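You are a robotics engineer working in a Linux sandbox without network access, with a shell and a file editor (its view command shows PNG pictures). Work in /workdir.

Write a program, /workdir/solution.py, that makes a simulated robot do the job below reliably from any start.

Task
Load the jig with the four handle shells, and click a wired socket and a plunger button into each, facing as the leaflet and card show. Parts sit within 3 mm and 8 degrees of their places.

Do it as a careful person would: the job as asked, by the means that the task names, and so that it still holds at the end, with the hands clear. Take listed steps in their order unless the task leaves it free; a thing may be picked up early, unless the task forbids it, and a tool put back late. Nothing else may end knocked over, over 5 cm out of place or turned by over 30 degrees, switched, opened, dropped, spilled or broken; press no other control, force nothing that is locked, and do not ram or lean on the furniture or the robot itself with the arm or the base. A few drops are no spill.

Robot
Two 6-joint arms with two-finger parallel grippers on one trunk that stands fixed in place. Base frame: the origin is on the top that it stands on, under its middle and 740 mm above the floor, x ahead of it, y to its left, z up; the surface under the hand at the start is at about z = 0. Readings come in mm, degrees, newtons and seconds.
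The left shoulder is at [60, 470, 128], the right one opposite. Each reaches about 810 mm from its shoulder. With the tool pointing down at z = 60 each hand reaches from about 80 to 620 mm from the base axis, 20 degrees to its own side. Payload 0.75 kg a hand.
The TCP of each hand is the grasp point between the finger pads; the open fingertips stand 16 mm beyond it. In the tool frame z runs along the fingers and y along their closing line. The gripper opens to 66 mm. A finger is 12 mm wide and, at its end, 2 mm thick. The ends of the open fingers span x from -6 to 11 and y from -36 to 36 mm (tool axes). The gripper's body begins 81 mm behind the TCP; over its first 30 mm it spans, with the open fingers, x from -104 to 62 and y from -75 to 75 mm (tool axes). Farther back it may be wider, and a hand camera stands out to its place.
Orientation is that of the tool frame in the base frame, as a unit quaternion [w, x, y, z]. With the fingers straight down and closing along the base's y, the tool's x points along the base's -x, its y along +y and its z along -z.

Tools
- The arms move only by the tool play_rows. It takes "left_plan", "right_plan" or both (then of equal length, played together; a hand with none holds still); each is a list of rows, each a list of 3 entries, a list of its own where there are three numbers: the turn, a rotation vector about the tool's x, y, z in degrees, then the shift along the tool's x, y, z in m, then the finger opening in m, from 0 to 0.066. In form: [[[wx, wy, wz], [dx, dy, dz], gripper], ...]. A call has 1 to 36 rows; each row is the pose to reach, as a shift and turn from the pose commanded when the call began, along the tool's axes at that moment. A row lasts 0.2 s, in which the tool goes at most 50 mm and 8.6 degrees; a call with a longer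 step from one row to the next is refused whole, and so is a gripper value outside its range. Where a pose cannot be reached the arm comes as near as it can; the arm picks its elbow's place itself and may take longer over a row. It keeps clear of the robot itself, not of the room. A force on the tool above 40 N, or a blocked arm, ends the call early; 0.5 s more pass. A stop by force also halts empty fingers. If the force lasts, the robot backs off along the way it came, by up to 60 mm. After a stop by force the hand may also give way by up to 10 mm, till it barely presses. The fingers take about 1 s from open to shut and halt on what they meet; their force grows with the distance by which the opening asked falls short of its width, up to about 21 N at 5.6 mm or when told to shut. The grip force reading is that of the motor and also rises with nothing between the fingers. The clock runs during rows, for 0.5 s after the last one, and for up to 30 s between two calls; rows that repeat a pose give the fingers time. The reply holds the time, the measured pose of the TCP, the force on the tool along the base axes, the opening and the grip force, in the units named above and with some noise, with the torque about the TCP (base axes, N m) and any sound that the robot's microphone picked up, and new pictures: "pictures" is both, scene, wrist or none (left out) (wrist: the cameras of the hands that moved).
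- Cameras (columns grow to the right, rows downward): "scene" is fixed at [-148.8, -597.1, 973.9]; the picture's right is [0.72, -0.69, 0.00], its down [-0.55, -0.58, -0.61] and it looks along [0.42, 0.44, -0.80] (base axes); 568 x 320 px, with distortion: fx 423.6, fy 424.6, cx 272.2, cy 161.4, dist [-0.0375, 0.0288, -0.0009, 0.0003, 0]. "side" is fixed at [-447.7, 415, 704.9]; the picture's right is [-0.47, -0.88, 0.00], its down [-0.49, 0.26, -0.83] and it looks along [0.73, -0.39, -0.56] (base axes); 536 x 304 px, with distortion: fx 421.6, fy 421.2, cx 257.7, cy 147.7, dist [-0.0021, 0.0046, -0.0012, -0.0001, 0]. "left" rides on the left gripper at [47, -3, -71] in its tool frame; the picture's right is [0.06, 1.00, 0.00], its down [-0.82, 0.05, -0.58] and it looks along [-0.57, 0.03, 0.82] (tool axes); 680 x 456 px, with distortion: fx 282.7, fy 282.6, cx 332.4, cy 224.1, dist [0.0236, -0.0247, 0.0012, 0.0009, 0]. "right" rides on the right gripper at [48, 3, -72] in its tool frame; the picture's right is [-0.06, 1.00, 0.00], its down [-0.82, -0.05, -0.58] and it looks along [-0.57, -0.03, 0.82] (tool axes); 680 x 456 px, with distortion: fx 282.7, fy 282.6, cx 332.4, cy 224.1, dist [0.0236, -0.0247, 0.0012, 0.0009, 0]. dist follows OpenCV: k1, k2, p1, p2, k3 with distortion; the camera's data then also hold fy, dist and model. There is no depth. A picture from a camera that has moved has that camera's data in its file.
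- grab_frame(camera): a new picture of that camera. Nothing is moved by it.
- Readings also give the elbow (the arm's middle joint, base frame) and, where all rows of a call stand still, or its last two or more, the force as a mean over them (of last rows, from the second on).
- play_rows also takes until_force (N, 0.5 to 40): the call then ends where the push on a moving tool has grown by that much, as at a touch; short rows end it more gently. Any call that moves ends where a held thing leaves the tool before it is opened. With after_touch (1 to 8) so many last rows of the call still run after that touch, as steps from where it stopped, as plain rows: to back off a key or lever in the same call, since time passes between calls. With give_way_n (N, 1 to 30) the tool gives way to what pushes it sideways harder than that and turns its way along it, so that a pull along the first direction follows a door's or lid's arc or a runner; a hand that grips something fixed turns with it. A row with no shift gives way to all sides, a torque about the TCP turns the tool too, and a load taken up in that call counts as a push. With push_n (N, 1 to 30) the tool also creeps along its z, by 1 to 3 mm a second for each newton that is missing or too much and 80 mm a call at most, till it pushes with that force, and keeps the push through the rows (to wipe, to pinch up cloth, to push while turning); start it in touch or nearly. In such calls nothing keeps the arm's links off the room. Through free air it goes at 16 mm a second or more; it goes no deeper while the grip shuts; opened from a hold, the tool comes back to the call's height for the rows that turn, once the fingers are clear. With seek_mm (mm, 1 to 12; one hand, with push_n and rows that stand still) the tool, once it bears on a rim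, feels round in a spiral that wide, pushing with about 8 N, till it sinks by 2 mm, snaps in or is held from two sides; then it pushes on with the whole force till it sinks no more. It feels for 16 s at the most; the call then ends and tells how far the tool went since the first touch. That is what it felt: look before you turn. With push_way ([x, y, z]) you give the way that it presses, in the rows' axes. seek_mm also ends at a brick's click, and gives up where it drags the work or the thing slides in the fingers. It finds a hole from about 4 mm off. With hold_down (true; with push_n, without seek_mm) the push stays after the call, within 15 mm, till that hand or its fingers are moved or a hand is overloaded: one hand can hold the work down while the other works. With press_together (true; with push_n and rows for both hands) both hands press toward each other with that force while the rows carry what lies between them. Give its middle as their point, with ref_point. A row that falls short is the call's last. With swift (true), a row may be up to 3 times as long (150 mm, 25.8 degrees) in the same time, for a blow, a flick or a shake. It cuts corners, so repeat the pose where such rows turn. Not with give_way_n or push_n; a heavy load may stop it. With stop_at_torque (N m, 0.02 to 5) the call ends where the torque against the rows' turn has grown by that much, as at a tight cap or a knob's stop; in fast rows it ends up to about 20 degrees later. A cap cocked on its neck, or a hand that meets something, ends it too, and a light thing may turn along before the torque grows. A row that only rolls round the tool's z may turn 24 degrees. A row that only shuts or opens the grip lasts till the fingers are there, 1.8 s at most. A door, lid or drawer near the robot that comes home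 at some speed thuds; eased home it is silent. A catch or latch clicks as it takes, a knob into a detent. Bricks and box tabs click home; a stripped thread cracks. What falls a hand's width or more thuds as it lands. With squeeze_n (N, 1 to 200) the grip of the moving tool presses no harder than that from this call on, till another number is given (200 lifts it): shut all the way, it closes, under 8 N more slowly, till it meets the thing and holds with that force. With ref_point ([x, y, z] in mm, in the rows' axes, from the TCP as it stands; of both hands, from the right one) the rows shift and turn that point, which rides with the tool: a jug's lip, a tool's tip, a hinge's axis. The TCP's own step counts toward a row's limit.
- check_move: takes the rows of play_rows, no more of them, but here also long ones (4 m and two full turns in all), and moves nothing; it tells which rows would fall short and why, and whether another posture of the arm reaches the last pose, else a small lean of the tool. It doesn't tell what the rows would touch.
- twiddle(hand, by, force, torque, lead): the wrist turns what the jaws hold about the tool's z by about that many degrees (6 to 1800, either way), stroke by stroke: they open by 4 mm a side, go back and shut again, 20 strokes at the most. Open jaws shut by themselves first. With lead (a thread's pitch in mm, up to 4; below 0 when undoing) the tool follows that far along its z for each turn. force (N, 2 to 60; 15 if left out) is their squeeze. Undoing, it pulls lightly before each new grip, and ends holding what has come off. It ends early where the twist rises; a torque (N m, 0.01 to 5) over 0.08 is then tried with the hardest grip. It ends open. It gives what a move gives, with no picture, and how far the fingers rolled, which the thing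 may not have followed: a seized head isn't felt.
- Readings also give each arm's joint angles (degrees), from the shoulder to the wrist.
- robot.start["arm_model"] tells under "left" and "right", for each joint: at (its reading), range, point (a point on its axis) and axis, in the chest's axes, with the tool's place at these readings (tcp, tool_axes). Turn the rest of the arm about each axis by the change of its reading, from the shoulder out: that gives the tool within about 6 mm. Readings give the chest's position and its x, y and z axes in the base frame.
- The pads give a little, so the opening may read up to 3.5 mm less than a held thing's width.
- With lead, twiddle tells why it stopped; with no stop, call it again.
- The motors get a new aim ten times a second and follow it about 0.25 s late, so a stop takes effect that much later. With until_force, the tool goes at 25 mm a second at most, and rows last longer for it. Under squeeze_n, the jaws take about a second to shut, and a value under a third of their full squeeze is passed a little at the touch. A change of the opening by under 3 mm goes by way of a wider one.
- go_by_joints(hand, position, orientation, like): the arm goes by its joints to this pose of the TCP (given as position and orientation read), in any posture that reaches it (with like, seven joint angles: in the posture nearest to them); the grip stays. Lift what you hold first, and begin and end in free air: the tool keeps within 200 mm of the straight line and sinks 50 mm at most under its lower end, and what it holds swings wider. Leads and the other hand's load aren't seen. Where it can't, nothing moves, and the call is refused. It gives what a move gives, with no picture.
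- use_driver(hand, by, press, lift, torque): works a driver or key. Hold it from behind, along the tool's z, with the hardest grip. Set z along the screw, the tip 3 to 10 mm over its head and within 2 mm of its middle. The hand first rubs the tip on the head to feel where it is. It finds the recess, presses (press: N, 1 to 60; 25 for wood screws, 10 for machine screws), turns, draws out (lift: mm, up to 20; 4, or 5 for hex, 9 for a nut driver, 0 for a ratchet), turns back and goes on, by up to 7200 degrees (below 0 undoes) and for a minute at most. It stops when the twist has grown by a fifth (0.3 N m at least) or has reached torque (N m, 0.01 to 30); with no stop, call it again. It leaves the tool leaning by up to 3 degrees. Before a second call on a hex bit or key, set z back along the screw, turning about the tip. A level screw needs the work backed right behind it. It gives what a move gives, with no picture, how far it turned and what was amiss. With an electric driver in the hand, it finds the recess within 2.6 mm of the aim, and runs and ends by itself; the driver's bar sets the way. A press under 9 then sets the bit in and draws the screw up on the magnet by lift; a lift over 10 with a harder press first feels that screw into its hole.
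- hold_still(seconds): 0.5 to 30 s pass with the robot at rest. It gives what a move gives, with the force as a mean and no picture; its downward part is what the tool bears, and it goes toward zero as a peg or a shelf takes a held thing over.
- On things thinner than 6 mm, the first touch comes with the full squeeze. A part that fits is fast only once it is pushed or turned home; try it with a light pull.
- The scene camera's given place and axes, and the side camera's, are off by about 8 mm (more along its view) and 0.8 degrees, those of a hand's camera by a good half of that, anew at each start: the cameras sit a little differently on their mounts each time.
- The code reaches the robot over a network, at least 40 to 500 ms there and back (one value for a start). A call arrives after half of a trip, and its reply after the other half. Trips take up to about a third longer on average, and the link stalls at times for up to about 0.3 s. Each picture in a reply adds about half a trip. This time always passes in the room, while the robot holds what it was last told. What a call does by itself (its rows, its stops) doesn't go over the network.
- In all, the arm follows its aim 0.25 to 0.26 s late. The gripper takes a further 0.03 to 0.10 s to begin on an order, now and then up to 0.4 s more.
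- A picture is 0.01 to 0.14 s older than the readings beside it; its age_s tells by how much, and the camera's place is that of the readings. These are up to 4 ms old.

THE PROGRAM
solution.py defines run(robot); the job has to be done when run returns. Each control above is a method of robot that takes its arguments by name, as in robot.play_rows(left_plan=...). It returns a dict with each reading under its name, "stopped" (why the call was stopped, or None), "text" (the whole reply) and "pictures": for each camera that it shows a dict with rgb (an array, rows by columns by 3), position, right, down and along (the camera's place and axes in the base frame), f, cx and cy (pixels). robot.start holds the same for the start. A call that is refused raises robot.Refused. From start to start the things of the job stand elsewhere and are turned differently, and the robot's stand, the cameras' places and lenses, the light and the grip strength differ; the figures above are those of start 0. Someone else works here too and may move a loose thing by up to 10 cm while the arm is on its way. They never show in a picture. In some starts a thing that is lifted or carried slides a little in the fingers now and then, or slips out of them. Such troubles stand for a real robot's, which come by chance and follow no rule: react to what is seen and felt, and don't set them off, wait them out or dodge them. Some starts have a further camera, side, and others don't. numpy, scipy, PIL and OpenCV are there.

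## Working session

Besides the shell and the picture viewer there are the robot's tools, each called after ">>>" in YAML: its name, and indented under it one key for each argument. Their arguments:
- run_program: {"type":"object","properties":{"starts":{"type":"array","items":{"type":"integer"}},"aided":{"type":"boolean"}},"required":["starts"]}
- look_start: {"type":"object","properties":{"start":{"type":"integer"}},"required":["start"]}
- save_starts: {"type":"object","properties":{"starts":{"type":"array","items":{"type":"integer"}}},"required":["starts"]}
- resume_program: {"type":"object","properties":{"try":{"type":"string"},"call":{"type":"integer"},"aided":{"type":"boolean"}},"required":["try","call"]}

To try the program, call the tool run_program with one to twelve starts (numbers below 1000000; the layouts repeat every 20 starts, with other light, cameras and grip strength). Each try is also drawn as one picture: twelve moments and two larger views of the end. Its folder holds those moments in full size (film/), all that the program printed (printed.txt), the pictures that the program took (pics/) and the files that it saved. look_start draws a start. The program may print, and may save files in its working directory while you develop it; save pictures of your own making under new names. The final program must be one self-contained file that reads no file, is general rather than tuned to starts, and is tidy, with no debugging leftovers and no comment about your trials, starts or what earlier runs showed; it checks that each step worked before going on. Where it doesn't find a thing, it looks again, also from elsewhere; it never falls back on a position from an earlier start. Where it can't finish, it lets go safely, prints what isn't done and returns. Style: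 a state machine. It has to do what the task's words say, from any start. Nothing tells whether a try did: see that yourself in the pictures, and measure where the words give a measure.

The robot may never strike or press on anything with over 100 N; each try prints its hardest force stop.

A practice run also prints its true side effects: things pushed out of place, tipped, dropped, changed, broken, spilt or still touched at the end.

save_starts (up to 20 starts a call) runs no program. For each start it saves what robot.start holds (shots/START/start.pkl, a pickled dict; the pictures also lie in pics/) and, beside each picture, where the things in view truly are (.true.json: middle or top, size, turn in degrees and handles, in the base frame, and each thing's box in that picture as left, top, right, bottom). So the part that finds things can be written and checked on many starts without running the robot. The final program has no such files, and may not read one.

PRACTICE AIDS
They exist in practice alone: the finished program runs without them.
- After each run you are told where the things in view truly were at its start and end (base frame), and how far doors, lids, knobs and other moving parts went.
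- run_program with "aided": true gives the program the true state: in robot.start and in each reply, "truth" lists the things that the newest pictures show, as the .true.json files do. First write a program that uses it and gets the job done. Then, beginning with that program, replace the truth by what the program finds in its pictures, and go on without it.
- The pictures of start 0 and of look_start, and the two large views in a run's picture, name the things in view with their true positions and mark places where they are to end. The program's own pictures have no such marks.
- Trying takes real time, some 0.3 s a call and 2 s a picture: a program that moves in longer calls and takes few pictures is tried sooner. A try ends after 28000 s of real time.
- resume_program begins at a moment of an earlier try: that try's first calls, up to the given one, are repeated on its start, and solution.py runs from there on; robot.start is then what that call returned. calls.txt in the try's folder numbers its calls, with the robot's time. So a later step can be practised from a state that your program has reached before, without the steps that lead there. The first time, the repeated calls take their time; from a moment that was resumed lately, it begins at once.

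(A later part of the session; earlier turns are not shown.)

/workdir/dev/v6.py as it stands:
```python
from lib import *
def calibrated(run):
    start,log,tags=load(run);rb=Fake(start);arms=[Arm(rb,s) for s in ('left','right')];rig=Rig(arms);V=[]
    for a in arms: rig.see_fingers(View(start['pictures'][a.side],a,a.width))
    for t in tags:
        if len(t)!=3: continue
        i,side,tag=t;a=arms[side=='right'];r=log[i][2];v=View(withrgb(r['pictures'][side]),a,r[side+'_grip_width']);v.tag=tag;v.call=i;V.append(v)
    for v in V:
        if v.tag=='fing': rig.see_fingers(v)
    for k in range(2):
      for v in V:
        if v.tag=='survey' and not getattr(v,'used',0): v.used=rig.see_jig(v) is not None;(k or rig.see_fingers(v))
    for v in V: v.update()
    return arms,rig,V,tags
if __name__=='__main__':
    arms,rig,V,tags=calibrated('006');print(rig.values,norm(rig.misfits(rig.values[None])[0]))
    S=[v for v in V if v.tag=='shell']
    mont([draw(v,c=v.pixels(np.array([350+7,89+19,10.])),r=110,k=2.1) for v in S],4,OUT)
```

```bash
cd /workdir; cat runs/007_start13/dev.txt | tail -70; ls runs/007_start13 runs/007_start13/pics | head -60; cat dev/m1.py dev/m5.py dev/m6.py dev/mont.py
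```

```text
[11] at left [370. 100. 220.] miss [-2.55  0.24  0.5 ] dq [-0.06 -0.45  0.55 -0.41 -0.18 -0.21]
[12] jig None [210.27   1.33  -0.77] [-0.   -0.05  0.1  -1.73  0.49  3.12]
[13] at left [280.  60. 200.] miss [ 1.36  0.44 -0.18] dq [-0.02  0.15 -0.29  0.53  0.23  0.06]
[14] jig (np.float64(0.8154536780097268), np.float64(398.6822586774115)) [211.76   1.43  -0.56] [-0.   -0.08  0.09 -1.58  0.44  2.89]
[15] at left [300. 330. 220.] miss [-1.45  1.76 -1.47] dq [ 0.64 -0.65  0.96 -0.58 -0.58  1.2 ]
[16] fing 0.841857677621078
[16] jig None [211.72   1.45  -0.58] [-0.   -0.07  0.1  -1.59  0.43  2.93]
[17] at left [330. 440. 220.] miss [-1.7   1.48 -1.36] dq [ 0.67 -0.02  0.35 -0.47  0.22  0.51]
[18] jig None [211.72   1.45  -0.58] [-0.   -0.07  0.1  -1.59  0.43  2.93]
[21] at left [ 90. 220. 220.] miss [ 2.66 -0.4   2.55] dq [-0.68 -0.49  0.13  1.65 -0.32 -1.45]
[22] jig (np.float64(0.8205524301458349), np.float64(303.6621039317937)) [210.55   2.18  -0.44] [-0.   -0.15  0.22 -1.67  0.54  2.78]
[25] at right [ 330. -100.  220.] miss [-0.6  0.3  3.6] dq [ 0.04 -0.24 -0.32  0.13  0.16  0.26]
[28] fing 0.9415322459569884
[29] jig (np.float64(0.6344839355745471), np.float64(397.04358303941785)) [225.66  10.44   1.04] [-0.    0.3   0.23  0.88 -2.35 -3.73]
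[30] at right [ 190. -100.  220.] miss [-1.16  0.   -0.68] dq [ 0.28 -0.35  0.54 -0.28 -0.6   0.05]
[31] fing 0.8613352994327835
[31] jig (np.float64(0.8254024559781818), np.float64(383.02282971921875)) [217.43  10.26   0.04] [ 0.63  0.24  0.23  1.34 -1.57 -1.71]
[32] at right [ 260. -150.  200.] miss [-1.12 -0.89  2.02] dq [ 0.1  -0.32  0.02 -0.06  0.25  0.1 ]
[33] jig (np.float64(0.901348264118208), np.float64(404.71971157455846)) [213.62   6.76  -0.17] [ 0.01  0.14 -0.01  1.98  0.01 -1.62]
[34] at right [ 370. -100.  220.] miss [-0.22  1.59 -1.  ] dq [ 0.08  0.44 -0.53  0.12  0.33 -0.39]
[35] jig None [213.62   6.76  -0.17] [ 0.01  0.14 -0.01  1.98  0.01 -1.62]
[36] at right [280. -60. 200.] miss [ 1.6   1.68 -1.42] dq [-0.08  0.62 -0.61  0.08  0.25 -0.02]
[37] jig (np.float64(0.8687416759557398), np.float64(401.93278540867016)) [213.65   6.24  -0.11] [-0.21  0.11 -0.04  2.09  0.19 -1.9 ]
[38] at right [ 300. -330.  220.] miss [-1.83  2.02  2.52] dq [ 0.09 -1.09  0.64  0.66 -0.91  0.12]
[39] fing 0.8370878528017853
[39] jig None [213.71   6.22  -0.09] [-0.23  0.11 -0.04  2.1   0.18 -1.92]
[40] at right [ 330. -440.  220.] miss [-4.1  -2.69 -2.77] dq [-0.94 -0.67  1.21  0.49 -0.27 -1.01]
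[41] jig None [213.71   6.22  -0.09] [-0.23  0.11 -0.04  2.1   0.18 -1.92]
[44] at right [  90. -220.  220.] miss [ 2.  -0.6  1.6] dq [ 0.58 -0.58  0.34 -1.32 -0.32  1.08]
[45] jig (np.float64(0.8950146345348007), np.float64(225.66743201093894)) [213.6    5.35  -0.07] [-0.33  0.01  0.03  2.09  0.39 -2.  ]
[49] at right [240. -30.  70.] miss [ 2.92  0.74 -0.09] dq [-0.12  0.1  -0.15 -0.44 -0.32  0.18]
[193] at right [238.   -29.5  166.13] miss [-0.24 -0.56 -6.51] dq [-0.01  0.38  0.65  0.02 -0.45 -0.01]
[196] at left [ 30.88 178.26 124.93] miss [3.67 0.4  0.12] dq [ 0.12 -0.05  0.02  0.89  0.14 -0.74]
[200] at left [ 19.48 181.85 124.93] miss [-3.26 -0.14 -2.66] dq [-0.98  0.57 -0.02  0.55 -0.09 -0.22]
[201] shell 0.8920673654997449 [ 24.86 190.15   0.88] 104.46459823076829
[203] at left [ 26.11 185.31  55.58] miss [-0.86 -0.6   0.06] dq [-0.2   0.17 -0.21  0.09  0.14 -0.2 ]
[209] at grasp [-1.38  2.36 -0.55 -0.88 -0.45  0.66]
[210] width 42.8
[216] at left [205.02  39.86  60.44] miss [ 0.81 -4.6   2.96] dq [-0.12  0.52 -1.46  0.07  0.8   0.65]
[223] down 14 [ 0.1  -0.38 15.55 -0.34  0.1   0.04] [0.6, -4.4, 5.5] chest axes: [[1.0, 0.0, 0.0], [0.0, 1.0, 0.0], [0.0, 0.0, 1.0]]
[224] down 8 [0.05 0.05 8.57 0.01 0.21 0.29] [1.6, -3.4, 7.3] chest axes: [[1.0, 0.0, 0.0], [0.0, 1.0, 0.0], [0.0, 0.0, 1.0]]
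[225] down 3 [ 0.81  1.05  1.8   0.36 -0.02  0.08] [1.2, -1.6, 6.8] chest axes: [[1.0, 0.0, 0.0], [0.0, 1.0, 0.0], [0.0, 0.0, 1.0]]
[226] down -2 [ 0.74  1.13 -0.    0.13 -0.03  0.1 ] [3.5, -3.4, 12.9] chest axes: [[1.0, 0.0, 0.0001], [0.0, 1.0, 0.0], [-0.0001, 0.0, 1.0]]
[227] down -6 [ 0.81  1.18 -0.1   0.02 -0.15  0.1 ] [3.1, -5.0, 18.3] chest axes: [[1.0, 0.0, 0.0001], [0.0, 1.0, 0.0], [-0.0001, 0.0, 1.0]]
[233] at left [249.78  41.32  63.38] miss [-1.12  1.37 -1.11] dq [-0.03 -0.23  0.61 -0.07 -0.37  0.2 ]
[237] at left [214.03  41.32  62.11] miss [-0.29  0.25 -0.93] dq [-0.09  0.12  0.03  0.15  0.05 -0.39]
[241] at left [242.7   41.32  61.09] miss [-0.18  0.55  1.68] dq [ 0.13 -0.24  0.13 -0.28  0.12  0.15]
[246] at left [217.52  41.32  63.38] miss [-0.88  0.21 -3.11] dq [-0.07  0.37  0.04 -0.06 -0.04 -0.11]
[250] at left [253.27  41.32  62.11] miss [-0.24 -0.38 -1.22] dq [ 0.03  0.22 -0.09 -0.2   0.02 -0.01]
[254] at left [224.59  41.32  61.09] miss [-0.69 -0.41 -0.92] dq [-0.14  0.15 -0.03  0.13 -0.   -0.1 ]
[258] at left [233.65  25.19  63.38] miss [ 0.51  0.41 -0.98] dq [ 0.18  0.01  0.18 -0.26 -0.22  0.17]
[262] at left [233.65  60.94  62.11] miss [3.04 1.2  0.13] dq [ 0.55  0.08 -0.15 -0.37  0.27  1.06]
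[266] at left [233.65  32.27  61.09] miss [-0.92  0.18 -1.94] dq [-0.18  0.14  0.18  0.2  -0.12 -0.24]
[270] at left [222.24  29.92  63.38] miss [1.62 1.16 2.08] dq [ 0.29 -0.37  0.2  -0.13 -0.03  0.13]
[274] at left [247.52  55.2   62.11] miss [ 0.98 -1.38  1.63] dq [ 0.11  0.06 -0.38 -0.23  0.17 -0.  ]
[278] at left [227.24  34.92  61.09] miss [0.18 0.42 0.13] dq [-0.08 -0.06  0.14  0.27 -0.03 -0.35]
[282] at left [245.05  29.92  63.38] miss [-0.25 -0.89  0.82] dq [ 0.01  0.14 -0.4  -0.19  0.35 -0.15]
[286] at left [219.77  55.2   62.11] miss [ 1.1  -1.84  0.43] dq [-0.06  0.09 -0.07  0.59 -0.47 -0.36]
[290] at left [240.05  34.92  61.09] miss [-0.44 -0.4  -0.73] dq [ 0.01  0.2  -0.18 -0.2   0.12  0.19]
[294] at left [245.05  52.73  63.38] miss [-0.63 -1.22  2.66] dq [-0.11 -0.14 -0.31 -0.05  0.28 -0.33]
[298] at left [219.77  27.45  62.11] miss [ 0.3   1.18 -1.14] dq [ 0.04 -0.1   0.43  0.08 -0.27  0.03]
[302] at left [240.05  47.73  61.09] miss [-0.4   0.19 -0.09] dq [ 0.   -0.16  0.31 -0.17 -0.33 -0.1 ]
[305] at left [239.55  48.11 180.7 ] miss [1.   0.24 1.28] dq [ 0.2  -0.2   0.1  -0.21 -0.18  0.29]
[308] at right [233.65  57.45  63.38] miss [ 3.76 -3.67 -0.69] dq [-0.28 -0.11  0.35 -0.58  0.3  -0.23]
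[312] at right [233.65  21.7   62.11] miss [-0.05 -0.99  0.14] dq [-0.12 -0.19  0.31  0.33 -0.13 -0.28]
[313] unreachable
[316] at right [222.24  52.73  63.38] miss [-1.54 -0.35 -3.24] dq [ 0.19  0.23  0.21 -0.13 -0.1   0.13]
[320] at right [247.52  27.45  62.11] miss [-0.16  0.41  0.66] dq [-0.04 -0.22  0.34  0.31 -0.44 -0.19]
[324] at right [227.24  47.73  61.09] miss [ 0.12 -1.88 -1.97] dq [-0.03 -0.35  1.1  -0.05 -0.42  0.38]
[325] unreachable
runs/007_start13:
calls.txt
dev.txt
film
film.png
log.pkl
pics
printed.txt
solution.py

runs/007_start13/pics:
000_left.json
000_left.png
000_right.json
000_right.png
000_scene.json
000_scene.png
000_side.json
000_side.png
005_left.json
005_left.png
007_left.json
007_left.png
010_left.json
010_left.png
013_left.json
013_left.png
016_left.json
016_left.png
018_left.json
018_left.png
021_left.json
021_left.png
024_left.json
024_left.png
029_left.json
029_left.png
036_right.json
036_right.png
039_right.json
039_right.png
041_right.json
041_right.png
044_right.json
044_right.png
046_right.json
046_right.png
049_right.json
049_right.png
052_right.json
052_right.png
054_right.json
054_right.png
060_right.json
060_right.png
231_left.json
231_left.png
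235_left.json
235_left.png
247_left.json
from v6 import *
arms,rig,V,tags=calibrated('006');S=[v for v in V if v.tag=='shell']
def side(prof,y0,y1): return np.array([[x,y,z] for x,z in prof for y in (y0,y1)],float)
wall=side([(-52.5,0),(38,0),(38,27),(-52.5,27)],20.2,22)
B=Body([(wall,PURPLE),(mirrored(wall),PURPLE),(box(-52.5,-50.7,-22,22,0,27),PURPLE),(box(-52.5,29,-22,22,0,1.8),PURPLE)])
sel=lambda e:(e.points[:,2]>26)&(e.points[:,0]<37)
P=move(351,89,0)@turn(Z,70)
P=max([Fit(B,P@move(x,y),S[::2],(6,4,2),select=sel,prior=(P@move(x,y),(9,9,.1,.1,.1,5))) for x in (-4,0,4) for y in (-6,-3,0,3,6)],key=Fit.merit).pose
f=Fit(B,P,S,(3,2,1.5),select=sel,prior=(P,(9,9,9,.1,.1,5)));print(f.pose[:3,3],yaw_of(f.pose),f.score,f.drifts.T)
for v,d in zip(S,f.drifts): v.middle=v.middle+d;v.pose=inv(f.pose)@v.pose
pickle.dump([(v.pose,v.middle) for v in S],open('shellcams.pkl','wb'))
def plane(v,o,u,w,nu,nw,k):
    a,b=np.meshgrid(np.arange(nu*k)/k,np.arange(nw*k)/k);uv=v.pixels(np.array(o)+a[...,None]*u+b[...,None]*w)
    im=cv2.remap(v.rgb,uv.astype(np.float32),None,cv2.INTER_CUBIC)[:,:,::-1].astype(np.float32);im[~v.shows(uv)]=np.nan;return im
def ticks(im,o,ua,wa,su,sw,k):
    im=np.nan_to_num(im).clip(0,255).astype(np.uint8).copy()
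    for a in range(-60,61,5):
        c=int(round((a-o[ua])*su*k));r=int(round((a-o[wa])*sw*k))
        if 0<=c<im.shape[1]: cv2.putText(im,str(a),(c-8,10),0,.35,(0,255,255))
        if 0<=r<im.shape[0]: cv2.putText(im,str(a),(0,r+4),0,.35,(0,255,255))
        for b in range(-60,61,5): cv2.circle(im,(c,int(round((b-o[wa])*sw*k))),1,(0,0,255),-1)
    return im
if __name__=='__main__':
    print(rig.values,norm(rig.misfits(rig.values[None])[0]))
    ims=[]
    for i,y in ((1,-22),(3,-22),(7,22),(9,22),(7,-11.5),(1,11.5)):
        o=(-55,y,32);ims.append(ticks(plane(S[i],o,X,-Z,112,36,8),o,0,2,1,-1,8))
    for z in (27,17):
        o=(-55,25,z);ims.append(ticks(np.nanmean([plane(v,o,X,-Y,112,50,8) for v in S[::2]],0),o,0,1,1,-1,8))
    mont(ims,2,OUT)
from shape import *
arms,rig,V,tags=calibrated('006');S=[v for v in V if v.tag=='socket']
p,F,mids=pickle.load(open('sock.pkl','rb'))
for v,m in zip(S,mids): v.middle=m
def tube(a,b,r):
    d=unit(b-a);u=unit(np.cross(d,Z));w=np.cross(d,u);ring=arc(0,0,r,0,315,8)@np.array([u,w]);return np.vstack([a-.2*d+ring,b+.2*d+ring])
def make(p):
    g=type('o',(),p);W=np.array([[p[c+str(i)] for c in 'xyz'] for i in range(7)])
    out=[(box(-g.a,g.a,-g.ay,g.ay,g.az0,g.az1),BLACK),(box(g.b0,g.b1,-g.by,g.by,g.az1-1,g.bz1),BLACK),(box(g.m0,g.a+.1,-g.my,g.my,g.mz0,g.mz1),METAL),(box(g.s0,g.s1,-g.sy,g.sy,g.sz,1),METAL),
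      (box(g.px-g.pl,g.px+g.pl,g.py-g.pw,g.py+g.pw,g.pz-g.ph,g.pz+g.ph),WHITE)]
    out+=[(tube(a,b,g.r),RED) for a,b in zip(W,W[1:])]
    out+=[(tube(a,b,g.r)+[0,g.ky,g.kz],BLACK) for a,b in zip(W,W[1:])]
    return out
F=F@move(.4,0,-2.6)
p=dict(a=2.65,ay=6,az0=4.4,az1=10.9,b0=-2.6,b1=.5,by=3,bz1=13.2,m0=-2.4,my=4.8,mz0=2.3,mz1=10.3,s0=-1.4,s1=1.8,sy=4.2,sz=0,px=-29,py=13,pz=19,pl=2.4,pw=2.2,ph=1.1,r=.7,ky=-1.2,kz=0)
for i,w in enumerate([(.5,.5,13),(-2.5,.6,15),(-8.85,1.2,15.9),(-13.6,4.94,17),(-18.5,11.8,18.3),(-22.3,13.7,18.65),(-26.8,13.7,18.75)]): p.update(dict(zip([c+str(i) for c in 'xyz'],w)))
G=[[F,S]]
p=shapefit(make,p,G,(3,2.5,2,2,2,1.5,1.5,1.5,1.5),list(p),.6,poseprior=[.3,.3,.3,2,2,2])
F=G[0][0];print(F[:3,3],yaw_of(F),tilt_of(F),F[2,:3]);B=Body(make(p));print([apply(F,c)[:,2].min().round(2) for c,m in B.solids[:5]])
ims=[overlay(B,F,S[i],(0,0,7),30,6) for i in (1,3,4,5,7,9,10,11)]+[overlay(B,F,S[i],(-14,6,10),60,3) for i in (5,9)]
def mk(p):
    g=type('o',(),p)
    D=lambda r,f:np.vstack([arc(0,0,r,0,180,9),[[-r,-f],[r,-f]]])
    return [(prism(D(g.R,g.Fl),0,g.h),PURPLE),(prism(D(g.r,g.f),g.h-.5,g.H),PURPLE)]
U=[v for v in V if v.tag=='button'];Ly=[v for v in V if v.tag=='lying']
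q=dict(R=5.3,Fl=3.7,h=4.5,r=4.7,f=3.1,H=19);B=Body(mk(q))
def best(views,P): return max([Fit(B,M,views,(8,6,4,2),prior=(M,(5,5,5,4,4,9)),slack=1.5) for M in P],key=Fit.merit)
a=best(U,[move(354+x,-40+y,0)@turn(Z,w) for w in range(31,390,90) for x,y in ((0,0),(-3,-2),(-5,-3))]);print(a.score,a.pose[:3,3],yaw_of(a.pose),tilt_of(a.pose))
b=best(Ly,[move(316+x,-332+y,3.7)@turn(Z,w)@turn(X,90)@move(z=-9.5) for w in range(-44,300,90) for x,y in ((0,0),(-2,-3),(-4,-2))]);print(b.score,b.pose[:3,3],yaw_of(b.pose),tilt_of(b.pose),b.pose[2,:3])
G=[[a.pose,U],[b.pose,Ly]];q=shapefit(mk,q,G,(3,2,2,1.5,1.5,1.5),list(q),1);B=Body(mk(q));print([(g[0][:3,3],g[0][2,:3]) for g in G])
ims+=[overlay(B,G[0][0],U[i],(0,0,10),36,5,1) for i in (0,2,3,6)]+[overlay(B,G[1][0],Ly[i],(0,0,10),36,5,1) for i in (0,1,3,5,7,9)]
mont(ims,5,OUT)
from shape import *
arms,rig,V,tags=calibrated('006')
def mk(p):
    g=type('o',(),p)
    D=lambda r,f,k:np.vstack([arc(0,0,r,0,180,9),[[-r+k,-f],[r-k,-f]]])
    return [(prism(D(g.R,g.Fl,g.K),0,g.h),PURPLE),(prism(D(g.r,g.f,g.k)+[0,g.o],g.h-.5,g.H),PURPLE)]
U=[v for v in V if v.tag=='button'];Ly=[v for v in V if v.tag=='lying']
q=dict(R=5.3,Fl=3.7,h=4.5,r=4.7,f=3.1,H=19,K=0.01,k=0.01,o=0);B=Body(mk(q))
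def tri(views,c):
    A=np.zeros((3,3));b=np.zeros(3)
    for v in views:
        m=(v.image[...,0]+v.image[...,2])/2-v.image[...,1]>-9;l,n=ndimage.label(m&(v.free>0));cs=np.array(ndimage.center_of_mass(m,l,range(1,n+1)))[:,::-1];sz=ndimage.sum(m,l,range(1,n+1))
        u=cs[(norm(cs-v.pixels(np.array(c,float)))+1e3*(sz<150)).argmin()];d=v.rays([u])[0];M=np.eye(3)-np.outer(d,d);A+=M;b+=M@v.eye
    return np.linalg.solve(A,b)
def best(views,P): return max([Fit(B,M,views,(8,6,4,2),prior=(M,(3,3,3,4,4,9)),slack=1.5) for M in P],key=Fit.merit)
c=tri(U,(352,-38,10));a=best(U,[move(*c)@move(z=-9.5)@turn(Z,w) for w in range(31,390,90)]);print(c,a.score,a.pose[:3,3],yaw_of(a.pose),tilt_of(a.pose))
c=tri(Ly,(314,-330,4));b=best(Ly,[move(*c)@turn(Z,w)@turn(X,90)@move(z=-9.5) for w in range(-44,300,90)]);print(c,b.score,b.pose[:3,3],yaw_of(b.pose),tilt_of(b.pose),b.pose[2,:3])
G=[[a.pose,U],[b.pose,Ly]];q=shapefit(mk,q,G,(3,2,2,1.5,1.5,1.5),list(q),1);B=Body(mk(q));print([(g[0][:3,3],g[0][2,:3]) for g in G])
ims=[overlay(B,G[0][0],U[i],(0,0,10),36,4,1) for i in (0,2,3,6)]+[overlay(B,G[1][0],Ly[i],(0,0,10),36,4,1) for i in (0,1,3,5,7,9)]
mont(ims,5,OUT)
import sys,cv2,numpy as np
def mont(ims,cols,out,labels=None,scale=1):
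    ims=[cv2.resize(i,None,fx=scale,fy=scale,interpolation=cv2.INTER_CUBIC if scale>1 else cv2.INTER_AREA) if scale!=1 else i.copy() for i in ims]
    h=max(i.shape[0] for i in ims);w=max(i.shape[1] for i in ims)
    rows=(len(ims)+cols-1)//cols
    o=np.zeros((rows*h,cols*w,3),np.uint8)
    for k,i in enumerate(ims):
        if i.ndim==2: i=cv2.cvtColor(i,cv2.COLOR_GRAY2BGR)
        if labels: i=np.ascontiguousarray(i);cv2.putText(i,str(labels[k]),(3,14),0,0.45,(0,255,255),1)
        o[k//cols*h:k//cols*h+i.shape[0],k%cols*w:k%cols*w+i.shape[1]]=i
    cv2.imwrite(out,o)
if __name__=='__main__':
    cols=int(sys.argv[1]);sc=float(sys.argv[2]);fs=sys.argv[3:]
    mont([cv2.imread(f) for f in fs],cols,'/workdir/v/m.png',[f.split('/')[-1] for f in fs],sc)
```

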